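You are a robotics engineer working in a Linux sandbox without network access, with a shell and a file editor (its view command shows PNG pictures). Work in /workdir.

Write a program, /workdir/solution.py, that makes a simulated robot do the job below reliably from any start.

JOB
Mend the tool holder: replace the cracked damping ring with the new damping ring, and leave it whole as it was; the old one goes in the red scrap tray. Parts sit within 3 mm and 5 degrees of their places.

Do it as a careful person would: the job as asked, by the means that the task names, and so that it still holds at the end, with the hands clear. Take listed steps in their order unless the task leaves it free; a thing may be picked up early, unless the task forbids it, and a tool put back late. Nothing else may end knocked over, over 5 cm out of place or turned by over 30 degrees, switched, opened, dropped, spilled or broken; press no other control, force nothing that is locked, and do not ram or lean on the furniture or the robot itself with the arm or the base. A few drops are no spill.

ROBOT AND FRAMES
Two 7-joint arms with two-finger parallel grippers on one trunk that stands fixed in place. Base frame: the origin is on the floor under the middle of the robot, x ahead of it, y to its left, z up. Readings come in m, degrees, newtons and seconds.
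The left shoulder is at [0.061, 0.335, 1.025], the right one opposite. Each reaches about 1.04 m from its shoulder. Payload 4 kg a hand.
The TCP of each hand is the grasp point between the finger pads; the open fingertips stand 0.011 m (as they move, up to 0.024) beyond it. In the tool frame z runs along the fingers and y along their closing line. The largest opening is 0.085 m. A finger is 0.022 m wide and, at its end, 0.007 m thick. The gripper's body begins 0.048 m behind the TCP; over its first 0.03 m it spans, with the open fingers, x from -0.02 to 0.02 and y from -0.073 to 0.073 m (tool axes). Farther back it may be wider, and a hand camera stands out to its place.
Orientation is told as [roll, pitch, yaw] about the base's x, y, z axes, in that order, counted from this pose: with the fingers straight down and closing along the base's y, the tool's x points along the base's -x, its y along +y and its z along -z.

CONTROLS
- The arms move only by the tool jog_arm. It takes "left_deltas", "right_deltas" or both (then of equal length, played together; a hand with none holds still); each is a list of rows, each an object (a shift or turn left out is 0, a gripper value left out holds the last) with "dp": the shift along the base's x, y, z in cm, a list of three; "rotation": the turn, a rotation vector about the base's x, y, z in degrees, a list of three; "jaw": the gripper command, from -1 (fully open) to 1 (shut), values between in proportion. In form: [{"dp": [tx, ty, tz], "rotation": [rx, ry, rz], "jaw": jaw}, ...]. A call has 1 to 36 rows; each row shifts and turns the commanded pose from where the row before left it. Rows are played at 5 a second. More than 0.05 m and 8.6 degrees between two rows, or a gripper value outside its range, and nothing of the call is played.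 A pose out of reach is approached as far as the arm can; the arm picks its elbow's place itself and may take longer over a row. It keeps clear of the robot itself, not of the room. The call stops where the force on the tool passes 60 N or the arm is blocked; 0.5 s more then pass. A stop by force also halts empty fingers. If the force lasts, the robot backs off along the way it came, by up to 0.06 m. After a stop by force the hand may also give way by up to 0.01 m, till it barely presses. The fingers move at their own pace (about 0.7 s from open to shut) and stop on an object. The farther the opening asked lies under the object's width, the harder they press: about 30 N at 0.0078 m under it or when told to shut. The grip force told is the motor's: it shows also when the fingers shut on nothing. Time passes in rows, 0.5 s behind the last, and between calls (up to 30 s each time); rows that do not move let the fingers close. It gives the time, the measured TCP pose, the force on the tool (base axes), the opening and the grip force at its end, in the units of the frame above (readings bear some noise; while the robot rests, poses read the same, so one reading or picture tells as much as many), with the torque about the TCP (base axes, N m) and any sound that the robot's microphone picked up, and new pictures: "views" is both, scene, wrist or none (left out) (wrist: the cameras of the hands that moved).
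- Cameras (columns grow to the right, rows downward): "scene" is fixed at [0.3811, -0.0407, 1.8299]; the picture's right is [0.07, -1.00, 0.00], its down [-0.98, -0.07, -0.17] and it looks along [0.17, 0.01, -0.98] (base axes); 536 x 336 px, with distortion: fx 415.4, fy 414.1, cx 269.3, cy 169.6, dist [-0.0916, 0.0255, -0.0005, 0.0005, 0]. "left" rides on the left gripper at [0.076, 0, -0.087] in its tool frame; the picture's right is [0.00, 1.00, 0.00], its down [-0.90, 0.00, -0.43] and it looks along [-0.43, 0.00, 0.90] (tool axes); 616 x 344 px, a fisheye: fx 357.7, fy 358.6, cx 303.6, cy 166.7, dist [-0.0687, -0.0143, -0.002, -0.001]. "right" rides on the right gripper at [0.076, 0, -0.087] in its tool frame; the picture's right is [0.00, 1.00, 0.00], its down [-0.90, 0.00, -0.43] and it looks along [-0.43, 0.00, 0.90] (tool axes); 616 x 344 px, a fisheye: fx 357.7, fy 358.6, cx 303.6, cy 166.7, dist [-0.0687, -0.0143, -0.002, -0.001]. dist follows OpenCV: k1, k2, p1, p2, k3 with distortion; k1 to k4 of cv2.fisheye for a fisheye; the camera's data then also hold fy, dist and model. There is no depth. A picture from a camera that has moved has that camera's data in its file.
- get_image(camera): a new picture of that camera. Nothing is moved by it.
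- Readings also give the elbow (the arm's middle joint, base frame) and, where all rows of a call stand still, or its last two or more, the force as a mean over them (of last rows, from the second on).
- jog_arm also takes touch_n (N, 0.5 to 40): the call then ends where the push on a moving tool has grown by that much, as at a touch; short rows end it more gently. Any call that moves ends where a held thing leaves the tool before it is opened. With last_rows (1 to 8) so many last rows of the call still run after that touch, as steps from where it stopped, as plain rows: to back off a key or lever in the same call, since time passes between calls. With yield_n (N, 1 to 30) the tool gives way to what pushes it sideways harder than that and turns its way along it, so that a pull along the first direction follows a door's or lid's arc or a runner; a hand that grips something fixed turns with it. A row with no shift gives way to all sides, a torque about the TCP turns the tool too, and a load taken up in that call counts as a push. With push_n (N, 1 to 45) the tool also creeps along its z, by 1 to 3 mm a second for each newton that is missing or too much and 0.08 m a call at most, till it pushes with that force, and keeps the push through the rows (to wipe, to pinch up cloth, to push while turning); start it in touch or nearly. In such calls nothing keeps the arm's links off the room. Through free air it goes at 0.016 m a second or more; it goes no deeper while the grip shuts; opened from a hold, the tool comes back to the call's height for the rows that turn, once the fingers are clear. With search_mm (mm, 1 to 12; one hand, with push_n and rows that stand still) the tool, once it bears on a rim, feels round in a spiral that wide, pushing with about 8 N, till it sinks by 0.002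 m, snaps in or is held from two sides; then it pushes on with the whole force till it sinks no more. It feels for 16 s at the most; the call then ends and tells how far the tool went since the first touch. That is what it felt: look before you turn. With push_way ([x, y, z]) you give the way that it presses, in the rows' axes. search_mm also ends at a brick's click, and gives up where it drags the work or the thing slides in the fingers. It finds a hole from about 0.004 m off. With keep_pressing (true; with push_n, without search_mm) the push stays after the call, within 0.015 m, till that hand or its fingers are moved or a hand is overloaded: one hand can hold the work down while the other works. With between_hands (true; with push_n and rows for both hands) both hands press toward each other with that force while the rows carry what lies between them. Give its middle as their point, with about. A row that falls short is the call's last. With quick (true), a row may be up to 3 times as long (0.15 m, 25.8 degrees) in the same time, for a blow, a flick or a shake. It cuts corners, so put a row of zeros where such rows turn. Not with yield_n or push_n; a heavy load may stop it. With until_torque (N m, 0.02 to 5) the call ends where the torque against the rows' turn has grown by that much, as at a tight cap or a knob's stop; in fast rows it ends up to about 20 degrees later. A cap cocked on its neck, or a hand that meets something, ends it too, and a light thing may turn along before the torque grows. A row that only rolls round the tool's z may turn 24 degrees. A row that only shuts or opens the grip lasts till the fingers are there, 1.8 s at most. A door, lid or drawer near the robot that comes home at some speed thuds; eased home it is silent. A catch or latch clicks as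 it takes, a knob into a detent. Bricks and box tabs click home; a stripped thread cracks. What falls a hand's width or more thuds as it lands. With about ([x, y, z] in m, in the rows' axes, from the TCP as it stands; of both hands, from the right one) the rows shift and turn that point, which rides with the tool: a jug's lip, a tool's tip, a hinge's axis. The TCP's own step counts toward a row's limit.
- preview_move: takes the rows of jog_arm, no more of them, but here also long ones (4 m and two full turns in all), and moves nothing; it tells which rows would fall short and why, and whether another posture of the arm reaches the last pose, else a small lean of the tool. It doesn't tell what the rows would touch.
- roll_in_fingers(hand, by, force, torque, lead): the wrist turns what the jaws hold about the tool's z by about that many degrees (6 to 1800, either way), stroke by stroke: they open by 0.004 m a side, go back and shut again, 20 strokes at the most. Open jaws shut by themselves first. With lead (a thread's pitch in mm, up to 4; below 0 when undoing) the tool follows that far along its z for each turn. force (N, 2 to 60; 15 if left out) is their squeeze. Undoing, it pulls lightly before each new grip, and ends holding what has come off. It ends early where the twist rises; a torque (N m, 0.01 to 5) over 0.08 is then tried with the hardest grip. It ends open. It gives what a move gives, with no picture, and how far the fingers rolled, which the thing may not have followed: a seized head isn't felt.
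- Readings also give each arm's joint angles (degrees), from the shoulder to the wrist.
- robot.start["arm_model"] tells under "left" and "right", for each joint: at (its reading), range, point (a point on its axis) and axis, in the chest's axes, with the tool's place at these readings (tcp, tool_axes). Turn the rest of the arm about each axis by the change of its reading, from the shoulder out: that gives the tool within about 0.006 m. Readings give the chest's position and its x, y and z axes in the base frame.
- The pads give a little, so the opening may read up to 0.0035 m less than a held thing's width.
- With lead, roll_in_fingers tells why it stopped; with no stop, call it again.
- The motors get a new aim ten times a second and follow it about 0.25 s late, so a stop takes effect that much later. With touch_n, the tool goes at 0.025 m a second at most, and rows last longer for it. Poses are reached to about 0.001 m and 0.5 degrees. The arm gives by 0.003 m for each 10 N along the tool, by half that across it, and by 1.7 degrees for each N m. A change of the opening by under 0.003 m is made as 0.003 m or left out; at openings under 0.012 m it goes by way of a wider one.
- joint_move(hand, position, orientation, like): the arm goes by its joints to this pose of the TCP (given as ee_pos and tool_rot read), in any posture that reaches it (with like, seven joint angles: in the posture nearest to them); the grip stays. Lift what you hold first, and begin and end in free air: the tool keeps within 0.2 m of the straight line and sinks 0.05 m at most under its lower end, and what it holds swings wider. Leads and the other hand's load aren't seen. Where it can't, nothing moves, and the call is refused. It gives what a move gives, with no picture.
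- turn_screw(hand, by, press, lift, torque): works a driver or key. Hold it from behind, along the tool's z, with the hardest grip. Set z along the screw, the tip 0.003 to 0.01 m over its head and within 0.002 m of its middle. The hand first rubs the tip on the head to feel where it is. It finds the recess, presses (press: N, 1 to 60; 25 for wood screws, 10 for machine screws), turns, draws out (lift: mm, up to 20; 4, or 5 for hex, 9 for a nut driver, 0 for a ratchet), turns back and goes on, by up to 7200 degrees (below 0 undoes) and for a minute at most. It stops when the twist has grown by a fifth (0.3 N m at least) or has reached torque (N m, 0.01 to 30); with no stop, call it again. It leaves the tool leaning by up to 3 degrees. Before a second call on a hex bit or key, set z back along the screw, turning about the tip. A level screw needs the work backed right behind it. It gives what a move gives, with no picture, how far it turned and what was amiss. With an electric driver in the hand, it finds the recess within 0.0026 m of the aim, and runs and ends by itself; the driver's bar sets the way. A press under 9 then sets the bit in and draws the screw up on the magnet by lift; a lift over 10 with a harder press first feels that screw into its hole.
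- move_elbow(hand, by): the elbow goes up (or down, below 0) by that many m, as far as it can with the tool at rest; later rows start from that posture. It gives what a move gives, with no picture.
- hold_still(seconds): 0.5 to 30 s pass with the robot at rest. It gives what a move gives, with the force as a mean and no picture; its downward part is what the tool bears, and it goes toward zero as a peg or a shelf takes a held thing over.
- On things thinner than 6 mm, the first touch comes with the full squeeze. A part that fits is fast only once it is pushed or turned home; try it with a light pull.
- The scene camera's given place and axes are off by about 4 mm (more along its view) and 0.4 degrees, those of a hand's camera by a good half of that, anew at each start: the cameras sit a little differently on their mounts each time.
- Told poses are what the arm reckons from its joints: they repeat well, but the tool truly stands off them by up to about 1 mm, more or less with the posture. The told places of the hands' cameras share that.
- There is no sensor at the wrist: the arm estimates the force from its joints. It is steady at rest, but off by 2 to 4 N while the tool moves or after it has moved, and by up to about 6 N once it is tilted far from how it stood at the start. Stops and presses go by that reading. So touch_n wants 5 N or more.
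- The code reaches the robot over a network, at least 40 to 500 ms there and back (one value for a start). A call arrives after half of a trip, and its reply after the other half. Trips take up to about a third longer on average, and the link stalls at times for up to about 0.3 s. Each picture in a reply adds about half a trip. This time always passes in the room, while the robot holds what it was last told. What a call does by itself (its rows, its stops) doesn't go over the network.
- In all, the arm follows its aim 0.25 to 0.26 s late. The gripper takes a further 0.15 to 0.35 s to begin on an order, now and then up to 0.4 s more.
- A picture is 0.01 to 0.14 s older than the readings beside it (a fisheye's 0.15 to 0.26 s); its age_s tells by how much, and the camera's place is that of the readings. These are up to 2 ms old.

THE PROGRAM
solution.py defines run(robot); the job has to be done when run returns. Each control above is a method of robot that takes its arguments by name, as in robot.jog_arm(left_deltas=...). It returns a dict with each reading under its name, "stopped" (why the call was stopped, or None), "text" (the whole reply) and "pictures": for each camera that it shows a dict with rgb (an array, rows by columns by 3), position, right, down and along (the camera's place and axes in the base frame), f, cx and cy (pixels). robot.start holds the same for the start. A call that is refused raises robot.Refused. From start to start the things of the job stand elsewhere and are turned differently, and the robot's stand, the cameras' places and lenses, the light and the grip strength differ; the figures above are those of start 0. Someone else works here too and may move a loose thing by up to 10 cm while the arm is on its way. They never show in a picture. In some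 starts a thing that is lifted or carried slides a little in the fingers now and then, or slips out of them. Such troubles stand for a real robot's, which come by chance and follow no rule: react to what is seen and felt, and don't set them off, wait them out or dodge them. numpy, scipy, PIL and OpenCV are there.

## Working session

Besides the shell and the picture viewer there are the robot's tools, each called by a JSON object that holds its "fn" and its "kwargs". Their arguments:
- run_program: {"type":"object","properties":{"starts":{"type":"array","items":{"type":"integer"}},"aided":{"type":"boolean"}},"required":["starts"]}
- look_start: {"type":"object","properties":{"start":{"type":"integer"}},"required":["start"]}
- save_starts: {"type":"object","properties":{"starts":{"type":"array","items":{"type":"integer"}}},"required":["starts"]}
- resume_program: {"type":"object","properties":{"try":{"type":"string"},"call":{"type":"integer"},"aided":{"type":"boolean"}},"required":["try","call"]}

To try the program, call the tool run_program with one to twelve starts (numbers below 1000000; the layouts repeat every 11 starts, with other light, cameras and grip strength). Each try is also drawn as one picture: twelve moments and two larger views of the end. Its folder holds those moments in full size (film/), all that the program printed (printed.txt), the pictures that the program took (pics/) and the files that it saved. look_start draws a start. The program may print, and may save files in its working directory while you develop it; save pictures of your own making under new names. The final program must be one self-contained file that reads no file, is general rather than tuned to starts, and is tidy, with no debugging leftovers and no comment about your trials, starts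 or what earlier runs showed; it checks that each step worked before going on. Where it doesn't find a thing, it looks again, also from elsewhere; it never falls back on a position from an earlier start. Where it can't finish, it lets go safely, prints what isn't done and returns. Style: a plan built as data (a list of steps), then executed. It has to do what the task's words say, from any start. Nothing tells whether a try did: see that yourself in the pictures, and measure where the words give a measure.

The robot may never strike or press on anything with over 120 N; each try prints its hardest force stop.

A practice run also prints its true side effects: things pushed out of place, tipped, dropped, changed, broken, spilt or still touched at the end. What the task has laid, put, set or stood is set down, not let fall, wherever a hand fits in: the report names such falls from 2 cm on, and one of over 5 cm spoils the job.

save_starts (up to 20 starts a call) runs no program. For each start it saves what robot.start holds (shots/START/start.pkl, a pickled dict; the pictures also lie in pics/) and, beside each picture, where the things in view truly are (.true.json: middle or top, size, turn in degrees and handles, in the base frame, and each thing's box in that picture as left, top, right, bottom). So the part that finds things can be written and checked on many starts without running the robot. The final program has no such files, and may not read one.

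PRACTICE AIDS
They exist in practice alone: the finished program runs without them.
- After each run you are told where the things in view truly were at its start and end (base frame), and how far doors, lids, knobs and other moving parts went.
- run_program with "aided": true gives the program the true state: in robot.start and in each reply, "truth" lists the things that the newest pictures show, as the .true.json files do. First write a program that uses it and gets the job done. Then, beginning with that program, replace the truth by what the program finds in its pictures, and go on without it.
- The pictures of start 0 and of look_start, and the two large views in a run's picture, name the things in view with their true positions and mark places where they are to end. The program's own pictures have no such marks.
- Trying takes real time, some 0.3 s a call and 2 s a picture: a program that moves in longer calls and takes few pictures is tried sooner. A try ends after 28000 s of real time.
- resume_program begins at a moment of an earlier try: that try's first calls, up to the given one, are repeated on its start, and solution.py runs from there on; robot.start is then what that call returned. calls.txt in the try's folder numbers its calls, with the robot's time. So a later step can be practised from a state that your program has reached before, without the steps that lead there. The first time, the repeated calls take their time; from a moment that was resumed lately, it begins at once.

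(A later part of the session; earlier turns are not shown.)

View /workdir/tmp/m.png

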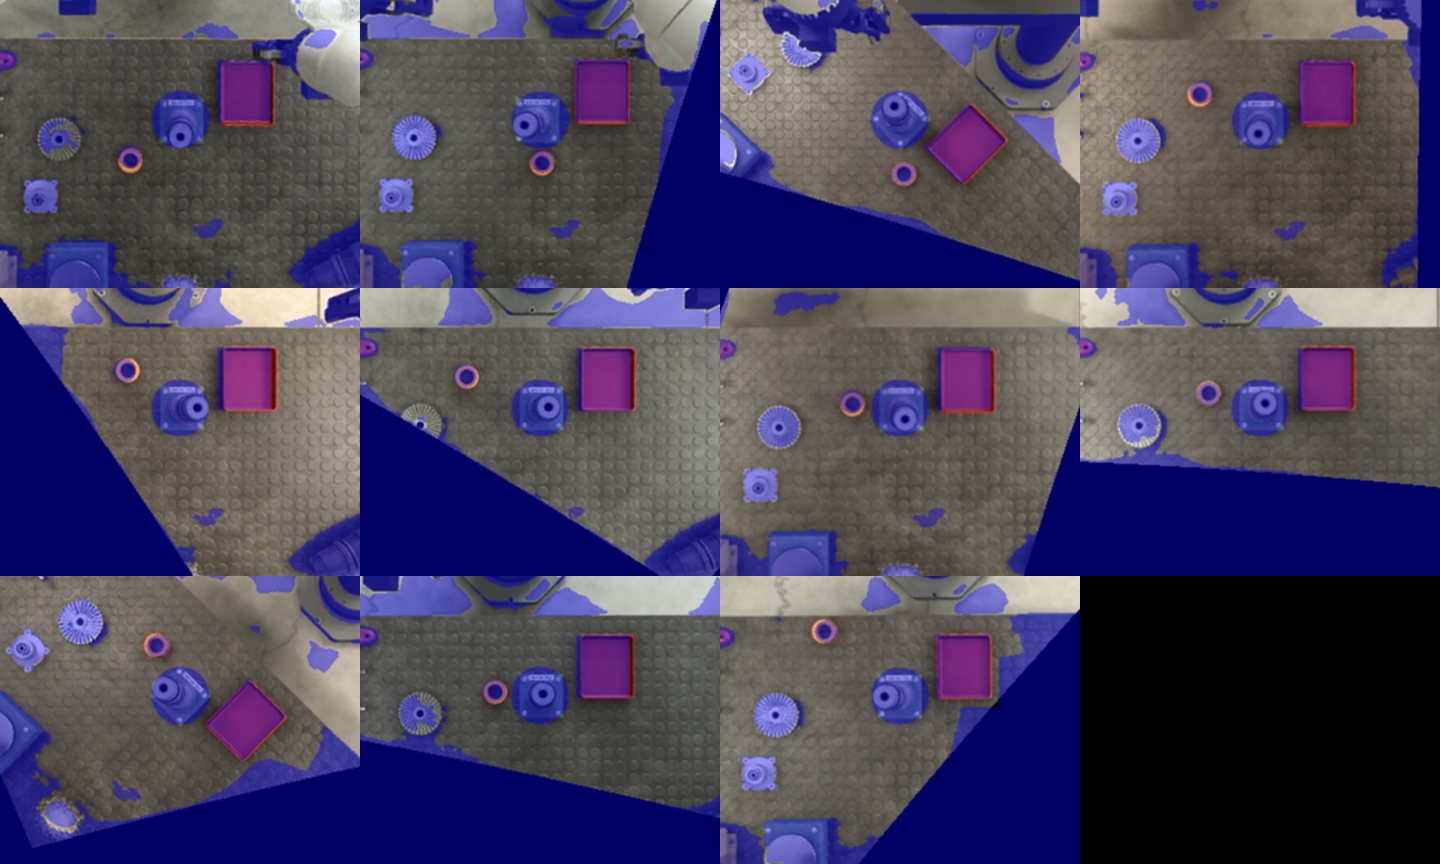

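```bash
cd /workdir && cat dev/main.py
```

```text
"""Mend the tool holder: swap its cracked damping ring for the new one.

Cap and sleeve come off and are parked on the mat, the cracked ring goes into the
scrap tray, then new ring, sleeve and cap go back on and the cap is pressed home.
Every part is looked for before it is taken and again after it is let go, so one
that has been moved or has slipped is found and taken anew.
"""
from collections import namedtuple
from itertools import product

import cv2
import numpy as np
from scipy.spatial.transform import Rotation

MM = 0.001
UP = np.array([0.0, 0.0, 1.0])

# ---------------------------------------------------------------- the things

# A part is a tube. `bores` are its inner radii at top and bottom, `seat` is the height
# of its middle over the bench when fitted, `depth` how far the TCP stays above that
# middle in a grasp and `grip` the opening asked. `lines` are the circles that show on
# it: (radius in mm, height over the middle in mm, kind, weight).
Part = namedtuple("Part", "name radius half bores seat depth grip tint lines")
Pose = namedtuple("Pose", "centre axis")
Patch = namedtuple("Patch", "centre sides angle area")
Reach = namedtuple("Reach", "point yaw lean")

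# Tints of the log colour ratios: hue and its leeway in degrees, least and greatest strength.
ORANGE, BROWN, RED, GREEN = (52, 16, 0.45, 3), (31, 16, 0.15, 0.6), (13, 16, 0.6, 3), (150, 35, 0.11, 1)

RING_LINES = ((23.9, 6, "edge", 1), (23.9, -6, "edge", 1), (15.2, 6, "edge", 1), (15.2, -6, "edge", 1),
              (20, 6, "face", 1), (20, -6, "face", 1), (24, 0, "face", 1))
CAP_LINES = ((19.6, 10, "edge", 1.5), (20.9, -10, "edge", 1), (7.6, 8.6, "edge", 1), (7.5, 4.4, "hole", 1),
             (14.3, -10, "edge", 1), (14, 10, "face", 1), (17.5, -10, "face", 1))
SLEEVE_LINES = ((25.8, 17.5, "edge", 0.7), (25.8, -17.5, "edge", 0.7), (15.3, 17.5, "hole", 1.5),
                (15.3, -17.5, "hole", 1.5), (25.8, 14, "band", 1.5), (21, 17.5, "face", 1), (21, -17.5, "face", 1))

CAP = Part("dust cap", 0.021, 0.010, (0.008, 0.0143), 0.114, 0.016, 0.037, None, CAP_LINES)
SLEEVE = Part("locking sleeve", 0.026, 0.0175, (0.0155, 0.0155), 0.0855, 0.0175, 0.044, None, SLEEVE_LINES)
OLD_RING = Part("cracked ring", 0.024, 0.0065, (0.0155, 0.0155), 0.0615, 0.013, 0.0, BROWN, RING_LINES)
NEW_RING = Part("new ring", 0.024, 0.0065, (0.0155, 0.0155), 0.0615, 0.0165, 0.042, ORANGE, RING_LINES)

NOSE = 0.118                                       # the spindle's top, over the bench
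HOLDER = ((0.060, 0.012), (0.037, 0.022), (0.028, 0.055), (0.015, NOSE))   # (radius, height)
PLATE_SIDE = 0.09
TRAY_SIDES, TRAY_RIM, TRAY_FLOOR = np.array([0.11, 0.13]), 0.022, 0.004

PLAN = [
    ("find the holder and the tray", "survey"),
    ("measure the spindle", "measure_spindle"),
    ("take off the dust cap", "park", CAP),
    ("take off the locking sleeve", "park", SLEEVE),
    ("put the cracked ring in the scrap tray", "scrap", OLD_RING),
    ("fit the new ring", "fit", NEW_RING),
    ("fit the locking sleeve", "fit", SLEEVE),
    ("fit the dust cap", "fit", CAP),
    ("press the dust cap home", "press_home", CAP),
    ("see that the cracked ring is still in the tray", "scrap", OLD_RING),
]

TRIES = 10
FINGER_TIP = 0.0235     # beyond the TCP, with the fingers partly shut
WRIST = 0.3095          # behind the TCP
ARM_SPAN = (0.28, 0.725)
CELL = 0.0025
GRID = np.stack(np.meshgrid(np.arange(0.0, 1.2, CELL), np.arange(-1.0, 1.0, CELL), indexing="ij"), -1)


class Mishap(Exception):
    """A move went wrong; looking again and retrying may mend it."""


class Unfinished(Exception):
    """A step can't be done."""


# ---------------------------------------------------------------- geometry

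def unit(v):
    return v / np.maximum(np.linalg.norm(v, axis=-1, keepdims=True), 1e-9)


def wrap(degrees):
    return (degrees + 180) % 360 - 180


def bearing(v):
    return np.degrees(np.arctan2(v[1], v[0]))


def tilt(axis):
    return np.degrees(np.arccos(np.clip(axis[2], -1, 1)))


def apart(a, b):
    """Distance between two points, seen from above."""
    return np.linalg.norm(np.asarray(a)[..., :2] - np.asarray(b)[..., :2], axis=-1)


def tool_axes(yaw, lean, roll=0.0):
    """The tool's x, y, z as columns. A positive lean lifts the hand's camera."""
    return Rotation.from_euler("xyz", [roll, lean, yaw], degrees=True).as_matrix() * [-1, 1, -1]


def at_height(goal, height):
    return goal._replace(point=np.array([*goal.point[:2], height]))


def stand_height(part, axis):
    """How high a part's middle is over what it rests on."""
    return part.half * abs(axis[2]) + part.radius * np.hypot(axis[0], axis[1])


def cell(points):
    index = np.round((np.asarray(points)[..., :2] - GRID[0, 0]) / CELL).astype(int)
    return tuple(np.moveaxis(np.clip(index, 0, np.array(GRID.shape[:2]) - 1), -1, 0))


def disc(radius):
    return cv2.getStructuringElement(cv2.MORPH_ELLIPSE, (2 * round(radius / CELL) + 1,) * 2)


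def beyond_rim(patch, points):
    """How far points lie outside a tray's rim; below 0 inside it."""
    cos, sin = np.cos(patch.angle), np.sin(patch.angle)
    local = (np.asarray(points)[..., :2] - patch.centre) @ np.array([[cos, -sin], [sin, cos]])
    return np.max(abs(local) - TRAY_SIDES / 2, axis=-1)


def hand_points(opening):
    """Points that fill the gripper and its camera, in the tool frame."""
    pad = opening / 2 / MM
    boxes = [((-11, 11), (pad, pad + 8), (-10, 21), 6), ((-13, 13), (pad, pad + 24), (-45, -12), 12),
             ((-22, 22), (0, 75), (-78, -46), 15), ((-52, 52), (0, 52), (-320, -82), 26),
             ((45, 92), (0, 16), (-104, -71), 12)]
    points = np.vstack([list(product(*(np.linspace(a, b, int(np.ceil((b - a) / step)) + 1) for a, b in sides)))
                        for *sides, step in boxes])
    return np.vstack([points, points * [1, -1, 1]]) * MM


# ---------------------------------------------------------------- seeing

def sample(image, pixels):
    return cv2.remap(image, pixels[..., 0], pixels[..., 1], cv2.INTER_LINEAR, borderMode=cv2.BORDER_REPLICATE)


class Picture:
    """A camera picture as brightness and colour relative to the greys in it."""

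    def __init__(self, shot, shift=0.0):
        self.eye = np.array(shot["position"], float) + shift
        u, _, v = np.linalg.svd(np.array([shot["right"], shot["down"], shot["along"]], float))
        self.axes = u @ v
        self.focal, self.middle = np.array([shot["f"], shot["fy"]]), np.array([shot["cx"], shot["cy"]])
        self.dist, self.fisheye = shot["dist"], shot["model"] == "fisheye"
        logs = np.log(cv2.GaussianBlur(shot["rgb"].astype(np.float32), (0, 0), 0.6) + 12)
        colourful = np.ptp(logs, axis=2)
        logs -= np.median(logs[colourful <= max(0.3, np.percentile(colourful, 5))], axis=0)
        self.layers = np.dstack([logs.mean(2), logs[..., 0] - logs[..., 1], logs[..., 1] - logs[..., 2]])
        self.cache = {}

    def project(self, points):
        x, y, z = np.moveaxis(((points - self.eye) @ self.axes.T).astype(np.float32), -1, 0)
        if self.fisheye:
            r = np.hypot(x, y) + 1e-9
            angle = np.arctan2(r, z)
            gain = angle * np.polyval([*self.dist[::-1], 1], np.minimum(angle * angle, 1.5)) / r
            x, y = x * gain, y * gain
        else:
            k1, k2, p1, p2, k3 = self.dist
            x, y = x / z, y / z
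            r2 = x * x + y * y
            gain = np.polyval([k3, k2, k1, 1], r2)
            x, y = x * gain + 2 * p1 * x * y + p2 * (r2 + 2 * x * x), y * gain + p1 * (r2 + 2 * y * y) + 2 * p2 * x * y
        return (np.stack([x, y], -1) * self.focal + self.middle).astype(np.float32)

    def shows(self, pixels):
        return np.all((pixels > 2) & (pixels < np.array(self.layers.shape[1::-1]) - 3), axis=-1)

    def tinted(self, tint):
        """From 0 to 1, how well each pixel has that tint (None is grey)."""
        colour = cv2.GaussianBlur(self.layers[..., 1:], (0, 0), 0.8)
        strength = np.linalg.norm(colour, axis=2) + 1e-6
        if tint is None:
            return np.clip((0.22 - strength) / 0.1, 0, 1)
        hue, leeway, least, most = tint
        off = abs(wrap(np.degrees(np.arctan2(colour[..., 1], colour[..., 0])) - hue))
        return np.clip((leeway - off) / 7, 0, 1) * np.clip(3 * np.minimum(strength / least, most / strength) - 2, 0, 1)

    def blurred(self, tint, sigma):
        """Brightness, two colour ratios and the tint, blurred."""
        key = (tint, max(round(sigma, 1), 0.3))
        if key not in self.cache:
            self.cache[key] = cv2.GaussianBlur(np.dstack([self.layers, self.tinted(tint)]), (0, 0), key[1])
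        return self.cache[key]

    def flat(self, image, height, outside=0.0):
        """An image of this camera laid onto GRID at that height."""
        pixels = self.project(np.dstack([GRID, np.full(GRID.shape[:2], height)]))
        flat = sample(image, pixels)
        flat[~self.shows(pixels)] = outside
        return flat

    def patches(self, tint, height, bridge=2 * MM):
        return find_patches(self.flat(self.tinted(tint), height) > 0.5, bridge)


def find_patches(mask, bridge):
    """The rectangles round a GRID mask's blobs, short side first, the largest blob first."""
    mask = cv2.morphologyEx(mask.astype(np.uint8), cv2.MORPH_OPEN, np.ones((2, 2), np.uint8), anchor=(0, 0))
    mask = cv2.morphologyEx(mask, cv2.MORPH_CLOSE, disc(bridge))
    patches = []
    for contour in cv2.findContours(mask, cv2.RETR_EXTERNAL, cv2.CHAIN_APPROX_SIMPLE)[0]:
        points = GRID[contour[:, 0, 1], contour[:, 0, 0]].astype(np.float32)
        centre, sides, angle = cv2.minAreaRect(points)
        angle += 90 * (sides[0] > sides[1])
        patches.append(Patch(np.array(centre), np.sort(sides), np.radians(angle), cv2.contourArea(cv2.convexHull(points))))
    return sorted(patches, key=lambda patch: -patch.area)


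def outline(part, eye, centres, axes, count):
    """For many poses at once, yields each line's kind, points, the way across it and the visible length per point."""
    high = np.sum((eye - centres) * axes, 1, keepdims=True)
    out = eye - centres - high * axes
    far = np.linalg.norm(out, axis=1, keepdims=True) + 1e-9
    towards = out / far
    aside = np.cross(axes, towards)
    angles = (np.arange(count) + 0.5) * 2 * np.pi / count
    cos, sin = np.cos(angles), np.sin(angles)
    radial = cos[:, None] * towards[:, None] + sin[:, None] * aside[:, None]
    tangent = cos[:, None] * aside[:, None] - sin[:, None] * towards[:, None]
    face, bore, face_shows = np.sign(high) * part.half, np.where(high > 0, *part.bores), abs(high) > part.half
    for radius, height, kind, weight in part.lines:
        radius, height = radius * MM, height * MM
        points = centres[:, None] + height * axes[:, None] + radius * radial
        if radius > part.radius - 2 * MM:
            seen = far * cos > radius
        else:
            k = (face - height) / (high - height + 1e-12)
            seen = face_shows & (np.hypot(radius * cos * (1 - k) + k * far, radius * sin * (1 - k)) < bore)
        seen |= face_shows & (abs(height - face) < 2 * MM)
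        across = np.cross(tangent, unit(eye - points)) * np.sign(high - height)[..., None]
        yield kind, points, across, seen * (weight * 2 * np.pi * radius / count)
    graze, steps = np.minimum(part.radius / far, 1), count // 8
    heights = ((np.arange(steps) + 0.5) * 2 / steps - 1) * part.half
    for side in (-1, 1):
        normal = graze * towards + side * np.sqrt(1 - graze ** 2) * aside
        points = (centres + part.radius * normal)[:, None] + heights[:, None] * axes[:, None]
        shortening = np.linalg.norm(np.cross(axes[:, None], unit(eye - points)), axis=2, keepdims=True)
        yield "edge", points, normal[:, None] * shortening, (far > part.radius) * np.full(steps, 2 * part.half / steps)


class Matcher:
    """Finds the pose in which a part's lines lie best on a picture."""

    CHANCE = {"edge": 0.6, "hole": 0.8, "band": 0.5}

    def __init__(self, part, picture, nose=None, squash=None):
        self.part, self.picture, self.nose, self.squash = part, picture, nose, squash

    def behind_spindle(self, points):
        ray, offset = self.picture.eye - points, points - self.nose
        nearest = -np.sum(offset[..., :2] * ray[..., :2], -1) / (np.sum(ray[..., :2] ** 2, -1) + 1e-12)
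        along = np.clip(np.minimum(nearest, -offset[..., 2] / ray[..., 2]), 0, 1)
        return (offset[..., 2] < 0) & (apart(points + along[..., None] * ray, self.nose) < 0.0135)

    def scores(self, centres, axes, scale):
        """The evidence for each pose, from contrasts over about `scale` metres."""
        part, picture = self.part, self.picture
        pixel = np.linalg.norm(centres.mean(0) - picture.eye) / picture.focal[0]
        count, scale = (24 if scale > 1.5 * MM else 64), max(scale, 0.9 * pixel)
        image = picture.blurred(part.tint, 0.6 * scale / pixel)
        total = np.zeros(len(centres))
        for kind, points, across, length in outline(part, picture.eye, centres, axes, count):
            if not length.any():
                continue
            if self.squash is not None:
                points = centres[:, None] + (points - centres[:, None]) @ self.squash
            size, pixels = np.linalg.norm(across, axis=2), picture.project(points)
            length = length * size * picture.shows(pixels)
            if self.nose is not None:
                length = length * ~self.behind_spindle(points)
            if kind == "face":
                tinted = sample(image, pixels)[..., 3]
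                total += np.sum(length * (2 * tinted - 1 if part.tint else tinted - 1), 1)
                continue
            width = scale + MM * (kind == "band")
            step = picture.project(points + across * (width / (size[..., None] + 1e-9))) - pixels
            outer, inner = sample(image, pixels + step), sample(image, pixels - step)
            if kind == "edge":
                contrast = np.linalg.norm((outer - inner)[..., :4 if part.tint else 3], axis=2)
            elif kind == "hole":
                contrast = (outer - inner)[..., 0]
            else:
                contrast = (sample(image, pixels) - np.maximum(outer, inner))[..., 0]
            total += np.sum(length * (np.log1p(np.maximum(contrast, 0) / 0.1) - self.CHANCE[kind]), 1)
        return total / (2 * np.pi * part.radius)

    def refine(self, pose, spread, sway, rounds=13):
        """Score and best pose within about `spread` metres (x, y, z) and `sway` degrees of a guess."""
        random = np.random.default_rng(0)
        first = unit(np.cross(pose.axis, [0.3, 0.7, 0.1]))
        sways = np.radians(sway) * np.array([first, np.cross(pose.axis, first)])
        mean, cover = np.zeros(5), np.eye(5)
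        for turn in range(rounds):
            steps = random.multivariate_normal(mean, cover, 120 if turn else 500)
            scale = max(0.4 * MM, min(2 * MM, 0.6 * np.max(spread)) * 0.75 ** turn)
            scores = self.scores(pose.centre + steps[:, :3] * spread, unit(pose.axis + steps[:, 3:] @ sways), scale)
< truncated lines 311-703 >
...centre) + 0.5 * MM - 0.0225 * axes[2, 2] + 0.011 * abs(axes[2, 0])
        return Reach(np.array([*point[:2], max(point[2], lowest)]), yaw, lean)

    def choose_grasp(self, part, pose, opening):
        """Yaw, lean and flat lean of a grasp from which the part can be stood up, or else be laid on its side."""
        if self.threaded(pose) and tilt(pose.axis) < 8:
            return self.work_yaw, 0, 0
        yaws = [self.work_yaw + turn for turn in range(-180, 180, 15)]
        yaws += [bearing(pose.axis), bearing(pose.axis) + 180]
        options, grasps = [], {}
        for yaw, lean in product(yaws, range(-50, 51, 5)):
            forward, sideways, _ = tool_axes(yaw, 0).T @ pose.axis * [-1, 1, 1]
            tipped = np.degrees(np.arctan2(forward, pose.axis[2]))
            if abs(sideways) > 0.45:
                continue
            if abs(tipped) > 125:
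                flat_lean, next_lean = lean, wrap(lean - tipped + 90 * np.sign(lean or 1))
            else:
                flat_lean = next_lean = lean - tipped
            if part is OLD_RING and abs(tipped) < 30:
                next_lean = 0
            goal = self.grasp(part, pose, yaw, lean, flat_lean)
            cost = 0.3 * abs(wrap(yaw - self.work_yaw)) + 500 * abs(sideways) + 60 * (lean != 0)
            options.append((cost + (lean ** 2 + next_lean ** 2) / 12, goal))
            grasps[yaw, lean] = flat_lean
        goal = self.choose(options, opening, part)
        return goal.yaw, goal.lean, grasps[goal.yaw, goal.lean]

    def take(self, part):
        """Takes a part that has just been located, and lifts it clear."""
        hand, pose = self.hand, self.poses[part]
        opening = 2 * part.radius + 0.018
        angles = self.choose_grasp(part, pose, opening)
        goal = self.grasp(part, pose, *angles)
        hand.set_opening(opening)
        if not self.threaded(pose):
            self.travel(at_height(goal, goal.point[2] + 0.05))
            closer = self.recognise(part, hand.look())
            if closer is None or apart(closer.centre, pose.centre) > 0.008:
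                raise Mishap(f"the {part.name} has moved")
            pose = self.poses[part] = closer
            goal = self.grasp(part, pose, *angles)
        self.move_safely(at_height(goal, hand.point[2]))
        self.failed.append(goal)
        if hand.move_vertically(goal.point[2], 0.005, touch_n=9) and hand.point[2] > goal.point[2] + 6 * MM:
            raise Mishap("the fingers met something")
        hand.set_opening(part.grip)
        hand.play([{}] * 4)
        if not hand.grips_something:
            raise Mishap(f"the fingers missed the {part.name}")
        self.held, self.in_hand = part, Pose(hand.axes.T @ (pose.centre - hand.point), hand.axes.T @ pose.axis)
        del self.poses[part]
        self.rise(hand.point[2] + 0.012, 0.004)
        self.failed.pop()
        self.rise()

    def examine_load(self):
        """Measures how the held part sits in the fingers, and returns the picture."""
        hand, part = self.hand, self.held
        picture = hand.look()
        self.check_stop("")
        if part is not OLD_RING:
            narrowed = max(0, 1 - hand.reading("gripper_width") / (2 * part.radius)) if part is not SLEEVE else 0
            squash = hand.axes @ np.diag([1 + 0.15 * narrowed, 1 - narrowed, 1]) @ hand.axes.T
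            matcher = Matcher(part, picture, squash=squash)
            expected = Pose(hand.point + hand.axes @ self.in_hand.centre, hand.axes @ self.in_hand.axis)
            score, pose = max((matcher.refine(expected, *doubt) for doubt in ((1.5 * MM, 2), (5 * MM, 10))),
                              key=lambda match: match[0])
            if score > 0.8 * self.SURE[part]:
                self.in_hand = Pose(hand.axes.T @ (pose.centre - hand.point) * [1, 0, 1], hand.axes.T @ pose.axis)
        return picture

    def upright_lean(self):
        """The lean of the hand that stands the held part upright."""
        x, _, z = self.in_hand.axis
        lean = np.degrees(np.arctan2(x, -z))
        return lean if abs(lean) > 3 else 0

    def holding_at(self, centre, yaw, lean):
        return Reach(centre - tool_axes(yaw, lean) @ self.in_hand.centre, yaw, lean)

    def let_go(self):
        hand, part = self.hand, self.held
        self.poses[part] = Pose(hand.point + hand.axes @ self.in_hand.centre, hand.axes @ self.in_hand.axis)
        self.held = None
        hand.set_opening(2 * part.radius + 0.016)
        self.rise()

    def choose_placing(self, spots):
        """A Reach that rests the held part on one of (cost, spot): upright if it can, else on its side."""
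        part, lean = self.held, self.upright_lean()
        if abs(lean) > 62:
            lean = wrap(lean - 90 * np.sign(lean))
        lean, options = np.clip(lean, -50, 50), []
        for turn in range(-180, 180, 20):
            yaw = self.work_yaw + turn
            axes = tool_axes(yaw, lean)
            for cost, spot in spots:
                floor = self.floor(spot)
                goal = self.holding_at(np.array([*spot, floor + stand_height(part, axes @ self.in_hand.axis)]), yaw, lean)
                goal.point[2] = max(goal.point[2], floor - 0.0225 * axes[2, 2] + 0.011 * abs(axes[2, 0]))
                options.append((cost + 0.6 * abs(turn), goal))
        return self.choose(options, 2 * part.radius + 0.018, part)

    def free_spots(self):
        """(cost, spot) for roomy places on the mat, away from the bench's edge and near the holder."""
        free = (self.heights(self.held) < self.bench + MM).astype(np.uint8)
        room = cv2.distanceTransform(free, cv2.DIST_L2, 5)[::5, ::5] * CELL
        spots = GRID[::5, ::5]
        cost = 1000 * apart(spots, self.spindle) + 4000 * np.maximum(0.065 - room, 0)
        inward = (spots - self.spindle) @ unit(self.spindle) > -0.06
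        usable = inward & (room > self.held.radius + 0.01) & (apart(spots, self.hand.shoulder) < 0.655)
        return sorted(zip(cost[usable], spots[usable]), key=lambda pair: pair[0])[:250]

    def set_down(self, goal):
        self.travel(at_height(goal, goal.point[2] + 0.018))
        stop = self.hand.move_vertically(goal.point[2] + 0.5 * MM, 0.004, touch_n=6)
        if "left the tool" in stop:
            self.check_stop(stop)
            self.hand.move_vertically(goal.point[2] + 0.5 * MM, 0.004, touch_n=6)
        self.let_go()

    def put_on_mat(self):
        self.examine_load()
        for _ in range(3):
            goal = self.choose_placing(self.free_spots())
            self.travel(at_height(goal, self.clear_height()))
            picture = self.examine_load()
            if self.held is NEW_RING or NEW_RING in self.poses and self.threaded(self.poses[NEW_RING]):
                break
            self.note_new_ring(picture)
            if NEW_RING not in self.poses or apart(self.poses[NEW_RING].centre, goal.point) > 0.07:
                break
        spot = goal.point + tool_axes(goal.yaw, goal.lean) @ self.in_hand.centre
        self.set_down(self.choose_placing([(0, spot[:2])]))

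    def put_in_tray(self):
        self.locate_tray()
        self.set_down(self.choose_placing([(0, self.tray.centre)]))

    def put_on_spindle(self):
        """Threads the held part onto the spindle; one held askew is first stood on the mat."""
        hand, part = self.hand, self.held
        if abs(self.upright_lean()) < 15:
            self.travel(Reach(np.array([*self.spindle, self.clear_height()]), self.work_yaw, 0))
            self.examine_load()
        lean = self.upright_lean()
        if abs(lean) >= 15:
            return self.put_on_mat()
        entry = self.holding_at(self.on_spindle(NOSE + 3 * MM + part.half), self.work_yaw, lean)
        self.move_safely(at_height(entry, hand.point[2]), 0.01)
        self.move_safely(entry, 0.005)
        if part is CAP:
            hand.set_opening(0)
        home = self.holding_at(self.on_spindle(part.seat + (2.5 if part is CAP else 0.5) * MM), self.work_yaw, lean)
        stop = hand.move_vertically(home.point[2], 0.003, touch_n=7)
        if stop and hand.point[2] > entry.point[2] - 7 * MM and hand.grips_something:
            hand.push_down(8, search_mm=5)
            if hand.point[2] > entry.point[2] - 6 * MM:
                self.check_stop("")
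                raise Mishap(f"the {part.name} doesn't go onto the spindle")
        if hand.point[2] > home.point[2] + 1.5 * MM and hand.grips_something:
            hand.move_vertically(home.point[2], 0.003, touch_n=12)
        self.let_go()

    def push_along_spindle(self, part):
        """Pushes down a part that hangs on the spindle, with a finger on each side of it."""
        hand, pose = self.hand, self.poses[part]
        yaw = bearing(pose.axis) + 90 if tilt(pose.axis) > 5 else self.work_yaw
        yaw = self.work_yaw + (yaw - self.work_yaw + 90) % 180 - 90
        top = max(pose.centre[2] + stand_height(part, pose.axis), self.bench + NOSE)
        hand.set_opening(0.036)
        self.travel(Reach(np.array([*self.spindle, max(self.clear_height(), top + FINGER_TIP + 0.005)]), yaw, 0))
        hand.move_vertically(self.bench + part.seat + part.half + FINGER_TIP + MM, 0.004, touch_n=18)
        self.rise(top + FINGER_TIP + 0.01)

    def press_cap(self, force):
        """Presses on the cap with the fingertips, and returns the TCP's height under that force."""
        hand = self.hand
        self.travel(Reach(self.on_spindle(CAP.seat + CAP.half + FINGER_TIP + 0.014), self.work_yaw, 0))
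        hand.set_opening(0.02)
        hand.move_vertically(hand.point[2] - 0.03, 0.003, touch_n=6)
        hand.push_down(force)
        hand.push_down(20)
        height = hand.point[2]
        hand.move_vertically(height + 0.015, 0.01)
        return height

    def repeat(self, part, is_done, deliver):
        """Looks at a part and carries it on, till it is where it belongs."""
        for _ in range(TRIES):
            try:
                if not self.held:
                    pose = self.locate(part)
                    if is_done(pose):
                        return
                    hangs = self.threaded(pose) and not self.seated(part, pose)
                    if hangs and (part.tint or part is SLEEVE and tilt(pose.axis) < 8):
                        self.push_along_spindle(part)
                        continue
                    self.take(part)
                deliver()
            except Mishap as mishap:
                print(f"  {mishap}; trying again")
        raise Unfinished(f"the {part.name} isn't in its place after {TRIES} tries")

    # -- the steps of the plan

    def survey(self):
        for hand in self.hands:
            hand.stand_aside()
        self.first_scene = self.scene()
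        picture = next((picture for picture in self.overviews() if self.read_bench(picture)), None)
        if picture is None:
            raise Unfinished("the holder or the tray is nowhere to be seen")
        self.note_new_ring(picture)
        self.map_clutter(picture)
        self.hand = min(self.hands, key=lambda hand: apart(hand.shoulder, self.spindle))
        self.work_yaw = self.hand.easy_yaw(self.on_spindle(0))

    def measure_spindle(self):
        """Finds the spindle's axis, and the error of the camera's mount from views with the hand turned."""
        hand = self.hand
        guesses = np.array(list(product(*[np.arange(-0.032, 0.033, 0.004)] * 2, np.arange(-0.04, 0.041, 0.01))))
        for twist in (0, 60, -60):
            matcher = Matcher(CAP, self.view(self.spindle, self.work_yaw + twist, self.bench + 0.2))
            score, pose = matcher.search(self.on_spindle(CAP.seat) + guesses, np.tile(UP, (len(guesses), 1)))
            if score > self.SURE[CAP] and tilt(pose.axis) < 10:
                break
        else:
            raise Unfinished("the dust cap isn't on the holder")
        self.spindle, self.bench = pose.centre[:2], pose.centre[2] - CAP.seat
        views = []
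        for twist in (90, -90, 0):
            matcher = Matcher(CAP, self.view(self.spindle, self.work_yaw + twist, self.bench + 0.158))
            score, pose = max((matcher.refine(Pose(self.on_spindle(CAP.seat), UP), spread, 0) for spread in (4 * MM, 8 * MM)),
                              key=lambda match: match[0])
            if score < self.SURE[CAP]:
                raise Unfinished("the dust cap can't be measured")
            views.append((hand.axes, pose.centre))
        equations = np.vstack([np.c_[np.eye(3, 2), -axes] for axes, _ in views])
        seen = np.concatenate([centre for _, centre in views])
        self.spindle = np.linalg.lstsq(equations, seen, rcond=None)[0][:2]
        self.pressed_height = self.press_cap(20)
        self.bench = self.pressed_height - FINGER_TIP - CAP.half - CAP.seat
        solution = np.linalg.lstsq(equations, seen - np.tile(UP * (self.bench + CAP.seat), 3), rcond=None)[0]
        self.spindle, hand.camera_error = solution[:2], solution[2:]
        self.poses.update({part: Pose(self.on_spindle(part.seat), UP) for part in (OLD_RING, SLEEVE, CAP)})

    def park(self, part):
        self.repeat(part, lambda pose: tilt(pose.axis) < 8 and apart(pose.centre, self.spindle) > 0.08
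                    and beyond_rim(self.tray, pose.centre) > 0, self.put_on_mat)

    def scrap(self, part):
        def lies_in_tray(pose):
            if self.threaded(pose):
                return False
            self.locate_tray()
            return beyond_rim(self.tray, pose.centre) < -0.02 and tilt(pose.axis) < 12
        self.repeat(part, lies_in_tray, self.put_in_tray)

    def fit(self, part):
        self.repeat(part, lambda pose: self.seated(part, pose), self.put_on_spindle)

    def press_home(self, part):
        """Presses till the cap stands as low as it did before it was taken off."""
        for force in (20, 28, 35):
            if self.press_cap(force) < self.pressed_height + 0.7 * MM:
                return self.fit(part)
            self.fit(part)
        raise Unfinished(f"the {part.name} doesn't snap home")

    def clear_away(self):
        """Sets down what is held and takes the hand away from the work."""
        for step in ([self.put_on_mat] * 2 if self.held else []) + [self.withdraw] * (self.work_yaw is not None):
            try:
                if self.held or step == self.withdraw:
                    step()
            except (Mishap, self.robot.Refused) as trouble:
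                print(f"  {trouble}")


def run(robot):
    job = Job(robot)
    for number, (words, step, *arguments) in enumerate(PLAN):
        try:
            getattr(job, step)(*arguments)
        except (Unfinished, Mishap, robot.Refused) as trouble:
            print(f"Stopped: {trouble}. Not done: " + "; ".join(words for words, *_ in PLAN[number:]) + ".")
            break
    else:
        print("The holder is mended and the cracked ring is in the scrap tray.")
    job.clear_away()
```

```bash
cd /workdir && cat dev/wrap.py dev/mk.sh dev/ed.py dev/mont.py; ls runs | tail -5
```

```text
# ======== development only
import pickle, time, traceback
_N={'dust cap':CAP,'locking sleeve':SLEEVE,'cracked damping ring':OLD_RING,'new damping ring':NEW_RING}
_OUT=[];_LOG=[];_T={};_J=[None]
np.set_printoptions(precision=1,suppress=True,linewidth=250)
def _say(*a): _OUT.append(' '.join(map(str,a)))
_print=print
def print(*a): _say('!!',*a); _print('%.0fs'%_Rob.clock,*a)
class _Rob:
    clock=0;n=0
    def __init__(s,r): s.r=r; s.start=r.start; s.Refused=r.Refused; s.note(r.start)
    def note(s,r):
        _Rob.clock=r.get('clock',_Rob.clock)
        for t in r.get('truth',[]):
            k=_N.get(t['name'],t['name'])
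            if k in _N.values() or k=='red scrap tray':
                o=_T.get(k); j=_J[0]
                if o and (np.linalg.norm(np.array(o['centre'])-t['centre'])>0.0015 or abs(o['tilt']-t['tilt'])>2): _say('        T',t['name'],t['centre'],'yaw',t['yaw'],'tilt',t['tilt'])
                _T[k]=t
    def __getattr__(s,name):
        def f(**kw):
            r=getattr(s.r,name)(**kw); _Rob.n+=1
            h=kw.get('hand') or ('left' if 'left_deltas' in kw else 'right' if 'right_deltas' in kw else None)
            if h and name!='preview_move':
                o={k:v for k,v in kw.items() if k in('touch_n','push_n','search_mm','views')}
                _say('%3d %5.1f'%(_Rob.n,r['clock']),name[:3],np.array(r[h+'_ee_pos'])*1000,np.round(r[h+'_tool_rot']),'F',np.round(r[h+'_ft_force']),'w %.1f gf %.1f'%(r[h+'_gripper_width']*1000,r[h+'_gripper_force']),o or '',(r['stopped'] or '').split(': ',1)[-1][:40],r.get('heard') or '','SHORT' if 'out of reach' in r['text'] else '')
            s.note(r)
            if r.get('pictures'): _LOG.append(dict(n=_Rob.n,side=h,r={k:v for k,v in r.items() if k!='text'},tag='',T={getattr(k,'name',k):v for k,v in _T.items()}))
            return r
        return f
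def _err(part,pose):
    t=_T.get(part)
    if pose is None: return None
    return str(pose.centre*1000)+' tilt %.0f dir %.0f'%(tilt(pose.axis),bearing(pose.axis))+(' ERR %s ttilt %s'%((pose.centre-t['centre'])*1000,t['tilt']) if t else '')
def _state(j): return dict(bench=j.bench,spindle=j.spindle,tray=tuple(j.tray),cam=j.hand.camera_error,poses={p.name:tuple(v) for p,v in j.poses.items()},in_hand=j.in_hand and tuple(j.in_hand),work_yaw=j.work_yaw)
def _patch(cls,name,before=None,after=None):
    f=getattr(cls,name)
    def g(s,*a,**k):
        if before: before(s,*a,**k)
        r=f(s,*a,**k)
        if after: after(s,r,*a,**k)
        return r
    setattr(cls,name,g)
_SC=[]
_patch(Matcher,'refine',after=lambda s,r,*a,**k:_SC.append(round(float(r[0]),2)))
def _b(j,part,pic,around=None): _SC.clear(); _LOG[-1].update(tag='rec',part=part.name,around=around,state=_state(j))
_patch(Job,'recognise',_b,lambda j,r,part,*a,**k:_say('    REC',part.name,_SC,_err(part,r)))
def _e(j,r):
    h=j.hand; _LOG[-1].update(tag='held',part=j.held.name,state=_state(j))
    _say('    HELD',j.held.name,_SC,j.in_hand.centre*1000,'lean %.0f'%j.upright_lean(),_err(j.held,Pose(h.point+h.axes@j.in_hand.centre,h.axes@j.in_hand.axis)))
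_patch(Job,'examine_load',lambda j:_SC.clear(),_e)
_patch(Job,'locate_tray',after=lambda j,r:_say('    TRAY',j.tray.centre*1000,j.tray.sides*1000,_T.get('red scrap tray',{}).get('centre')))
_patch(Job,'survey',lambda j:_J.__setitem__(0,j),lambda j,r:_say('    SURVEY',j.bench,j.spindle*1000,j.hand.side,[p.name for p in j.poses]))
_patch(Job,'measure_spindle',lambda j:_SC.clear(),lambda j,r:_say('    MEASURE',_SC,'%.4f'%j.bench,j.spindle*1000,j.hand.camera_error*1000))
_patch(Job,'changes',after=lambda j,r,part:_say('    CHANGES',np.array(r)*1000))
for _n in ('park','scrap','fit','press_home','take','push_along_spindle'): _patch(Job,_n,lambda j,p,*a,_n=_n:_say('==',_n,p.name))
_run=run
def run(robot):
    try: _run(_Rob(robot))
    finally:
        open('log.txt','w').write('\n'.join(_OUT)+'\n'); pickle.dump(_LOG,open('log2.pkl','wb'))
cd /workdir; cat dev/main.py dev/wrap.py $1 > solution.py; python3 -m pyflakes dev/main.py 2>/dev/null; python3 -c "import ast;ast.parse(open('solution.py').read())"
def ed(pairs,f='/workdir/dev/main.py'):
    s=open(f).read()
    for a,b in pairs:
        assert s.count(a)==1,(s.count(a),a)
        s=s.replace(a,b)
    open(f,'w').write(s)
def between(a,b,new,f='/workdir/dev/main.py'):
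    s=open(f).read(); assert s.count(a)==1,(s.count(a),a); i=s.index(a); j=s.index(b,i)
    open(f,'w').write(s[:i]+new+s[j:])
import cv2,glob,numpy as np,sys
def mont(fs,out='tmp/m.png',cols=3,sc=1.0,crop=None):
    ims=[]
    for f in fs:
        im=cv2.imread(f) if isinstance(f,str) else f
        if crop: im=im[crop[1]:crop[3],crop[0]:crop[2]]
        im=cv2.resize(im,None,fx=sc,fy=sc,interpolation=cv2.INTER_CUBIC)
        if isinstance(f,str): cv2.putText(im,f.split('/')[1][:3]+' '+f.split('/')[-1][:-4],(3,14),0,0.5,(0,255,255),1)
        ims.append(im)
    H=max(i.shape[0] for i in ims);W=max(i.shape[1] for i in ims)
    ims=[cv2.copyMakeBorder(i,0,H-i.shape[0],0,W-i.shape[1],0) for i in ims]
    while len(ims)%cols: ims.append(ims[0]*0)
    cv2.imwrite(out,np.vstack([np.hstack(ims[i:i+cols]) for i in range(0,len(ims),cols)]))
if __name__=='__main__':
    fs=sorted(glob.glob(sys.argv[1]))
    print([f.split('/')[-1] for f in fs])
    mont(fs,cols=int(sys.argv[2]),sc=float(sys.argv[3]),crop=eval(sys.argv[4]) if len(sys.argv)>4 else None)
014_start12
015_start1
016_start1
017_start12
018_start12
```

```bash
cd /workdir && sed -n 305,520p dev/main.py
```

```text
        mean, cover = np.zeros(5), np.eye(5)
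        for turn in range(rounds):
            steps = random.multivariate_normal(mean, cover, 120 if turn else 500)
            scale = max(0.4 * MM, min(2 * MM, 0.6 * np.max(spread)) * 0.75 ** turn)
            scores = self.scores(pose.centre + steps[:, :3] * spread, unit(pose.axis + steps[:, 3:] @ sways), scale)
            best = steps[np.argsort(-scores)[:20]] - mean
            mean, cover = mean + best.mean(0), 0.25 * cover + 0.75 * best.T @ best / len(best)
        pose = Pose(pose.centre + mean[:3] * spread, unit(pose.axis + mean[3:] @ sways))
        return self.scores(pose.centre[None], pose.axis[None], 0.4 * MM)[0], pose

    def search(self, centres, axes, keep=5):
        """Score and best pose, refined from the most promising of many guesses."""
        shown = self.picture.shows(self.picture.project(centres))
        centres, axes = centres[shown], axes[shown]
        if not len(centres):
            return -np.inf, None
        scores = np.concatenate([self.scores(centres[i:i + 4000], axes[i:i + 4000], 2.5 * MM)
                                 for i in range(0, len(centres), 4000)])
        found = []
        for _ in range(keep):
            best = np.argmax(scores)
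            found.append(self.refine(Pose(centres[best], axes[best]), 3.5 * MM, 9))
            scores[(np.linalg.norm(centres - centres[best], axis=1) < 0.012) & (axes @ axes[best] > 0.85)] = -np.inf
        return max(found, key=lambda match: match[0])


# ---------------------------------------------------------------- moving

class Hand:
    """One arm. Its poses are a TCP point, a yaw and a lean about the level closing line."""

    def __init__(self, robot, side):
        self.robot, self.side, self.reply = robot, side, robot.start
        self.sign = 1 if side == "left" else -1
        self.shoulder = np.array([0.061, 0.335 * self.sign, 1.025])
        self.camera_error = np.zeros(3)

    def reading(self, name):
        return self.reply[f"{self.side}_{name}"]

    @property
    def point(self):
        return np.array(self.reading("ee_pos"))

    @property
    def yaw(self):
        return self.reading("tool_rot")[2]

    @property
    def axes(self):
        return tool_axes(*self.reading("tool_rot")[::-1])

    @property
    def grips_something(self):
        return self.reading("gripper_force") > 0.5 and self.reading("gripper_width") > 0.012

    def easy_yaw(self, point):
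        """The yaw that leaves the last joint in the middle of its range."""
        return bearing(np.asarray(point) - self.shoulder) + 180

    def unwound(self, point, yaw):
        return self.easy_yaw(point) + wrap(yaw - self.easy_yaw(point))

    def play(self, rows, **options):
        """Plays rows and tells why they were stopped, or ''."""
        for first in range(0, len(rows), 36):
            self.reply = self.robot.jog_arm(**{f"{self.side}_deltas": rows[first:first + 36]}, **options)
            if "out of reach" in self.reply["text"]:
                raise Mishap("a pose is out of reach")
            if self.reply["stopped"]:
                return self.reply["stopped"]
        return ""

    def rows_to(self, goal, pace):
        roll, lean, yaw = self.reading("tool_rot")
        begin = np.array([roll, lean, self.unwound(self.point, yaw)])
        end = np.array([0, goal.lean, self.unwound(goal.point, goal.yaw)])
        shift = goal.point - self.point
        count = int(np.ceil(max(np.linalg.norm(shift) / pace, np.sum(abs(end - begin)) / 8, 1)))
        turns = Rotation.from_euler("xyz", np.linspace(begin, end, count + 1), degrees=True)
        return [{"dp": (100 * shift / count).tolist(), "rotation": turn.tolist()}
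                for turn in (turns[1:] * turns[:-1].inv()).as_rotvec(degrees=True)]

    def move(self, goal, pace=0.03):
        """Goes to a pose through free air, and corrects what it misses by."""
        for _ in range(3):
            stop = self.play(self.rows_to(goal, pace) + [{}])
            if stop or np.linalg.norm(self.point - goal.point) < 0.7 * MM:
                return stop
        return ""

    def move_vertically(self, height, pace, **options):
        count = int(np.ceil(abs(height - self.point[2]) / pace)) or 1
        return self.play([{"dp": [0, 0, 100 * (height - self.point[2]) / count]}] * count, **options)

    def set_opening(self, opening):
        self.play([{"jaw": float(np.clip(1 - 2 * opening / 0.085, -1, 1))}])

    def push_down(self, force, **options):
        return self.play([{}] * 10, push_n=force, **options)

    def look(self):
        self.play([{}] * 2, views="wrist")
        return Picture(self.reply["pictures"][self.side], self.axes @ self.camera_error)

    def reaches(self, goal):
        wrist = goal.point - WRIST * tool_axes(goal.yaw, goal.lean)[:, 2]
        return (ARM_SPAN[0] < np.linalg.norm(wrist - self.shoulder) < ARM_SPAN[1]
                and abs(wrap(goal.yaw - self.easy_yaw(goal.point))) <= 136)

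    def stand_aside(self, x=0.30, y=0.55):
        """Goes up beside the work, elbow up and last joint in the middle of its range."""
        point = [x, y * self.sign, 1.22]
        yaw = self.easy_yaw(point)
        posture = [-self.sign * wrap(yaw - 180), 20, 0, 75, 0, 85, 0]
        try:
            self.reply = self.robot.joint_move(hand=self.side, position=point, like=posture,
                                               orientation=[0, 0, float(wrap(yaw))])
        except self.robot.Refused:
            self.move(Reach(np.array(point), yaw, 0))


# ---------------------------------------------------------------- the job

class Job:
    SURE = {CAP: 1.0, SLEEVE: 0.8, OLD_RING: 1.5, NEW_RING: 1.5}    # least score of a true match

    def __init__(self, robot):
        self.robot = robot
        self.hands = [Hand(robot, side) for side in ("left", "right")]
        self.hand = self.hands[0]
        self.bench = self.spindle = self.tray = self.clutter = self.first_scene = None
        self.work_yaw = self.pressed_height = None
        self.poses = {}         # where each part was last seen
        self.held = None        # the part in the fingers
        self.in_hand = None     # its pose in the tool frame
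        self.failed = []        # grasps that came to nothing

    # -- what lies where

    def on_spindle(self, height):
        return np.array([*self.spindle, self.bench + height])

    def threaded(self, pose):
        return apart(pose.centre, self.spindle) < 0.02 and pose.centre[2] > self.bench + 0.05

    def seated(self, part, pose):
        return (apart(pose.centre, self.spindle) < 2.5 * MM and tilt(pose.axis) < 6
                and pose.centre[2] < self.bench + part.seat + (4 if part is CAP else 2) * MM)

    def floor(self, points):
        return self.bench + TRAY_FLOOR * (beyond_rim(self.tray, points) < 0)

    def heights(self, without):
        """How high things stand on each cell of GRID."""
        rim = beyond_rim(self.tray, GRID)
        heights = np.where(rim < 0, np.where(rim > -4 * MM, TRAY_RIM, TRAY_FLOOR), 0.04 * self.clutter)
        columns = [(self.spindle, radius, top) for radius, top in HOLDER]
        for part, pose in self.poses.items():
            if part is not without:
                radius = part.radius + part.half * np.hypot(*pose.axis[:2]) / 2
                columns.append((pose.centre, radius, pose.centre[2] + stand_height(part, pose.axis) - self.bench))
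        for centre, radius, top in columns:
            heights = np.maximum(heights, top * (apart(GRID, centre) < radius))
        return (heights + self.bench).astype(np.float32)

    def scene(self):
        return Picture(self.robot.get_image(camera="scene")["pictures"]["scene"])

    def overviews(self):
        yield self.scene()
        yield self.scene()
        for hand, y in product(self.hands, (0.4, 0.2, 0.0)):
            hand.stand_aside(0.45, y)
            yield hand.look()
            hand.stand_aside()

    def read_bench(self, picture):
        """Finds tray and holder in an overview; the tray's apparent size gives the bench's height."""
        guess = picture.eye[2] - (0.4 if picture.fisheye else 0.9)
        for patch in picture.patches(RED, guess):
            size = np.sqrt(patch.area / TRAY_SIDES.prod())
            if not (0.7 < size < 1.4 and np.allclose(patch.sides / size, TRAY_SIDES, rtol=0.1)):
                continue
            self.bench = picture.eye[2] - (picture.eye[2] - guess) / size - TRAY_RIM
            plates = [plate for plate in picture.patches(GREEN, self.bench + 0.008, bridge=0.02)
                      if np.allclose(plate.sides, PLATE_SIDE, rtol=0.2)]
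            if plates and self.note_tray(picture):
                self.spindle = min(plates, key=lambda plate: apart(plate.centre, self.tray.centre)).centre
                return True
        return False

    def note_tray(self, picture):
        for patch in picture.patches(RED, self.bench + 0.8 * TRAY_RIM):
            if np.allclose(patch.sides, TRAY_SIDES, atol=0.012):
                self.tray = patch
                return True
        return False

    def note_new_ring(self, picture):
        """Keeps track of the new ring while it lies on the bench."""
        rings = [patch for patch in picture.patches(ORANGE, self.bench + 2 * NEW_RING.half)
                 if patch.sides[0] > 0.035 and patch.sides[1] < 0.062]
        if rings:
            centre = min(rings, key=lambda ring: apart(ring.centre, self.spindle)).centre
            self.poses[NEW_RING] = Pose(np.array([*centre, self.bench + NEW_RING.half]), UP)

    def map_clutter(self, picture):
        """Marks all that isn't bare mat, but for holder, tray and new ring."""
        flat = picture.flat(picture.blurred(None, 1.3), self.bench, outside=9.0)
        levels = np.clip(128 + 100 * flat[..., :3], 0, 255).astype(np.uint8)
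        odd = abs(levels.astype(int) - cv2.medianBlur(levels, 91))
        mat = np.all(odd < [25, 9, 9], axis=2) & (flat[..., 0] < 9)
        mat |= (apart(GRID, self.spindle) < 0.08) | (beyond_rim(self.tray, GRID) < 0.02)
        lean = (self.on_spindle(0) - picture.eye)[:2] / (picture.eye[2] - self.bench - NOSE)
        for height in np.linspace(0, NOSE, 5):
```

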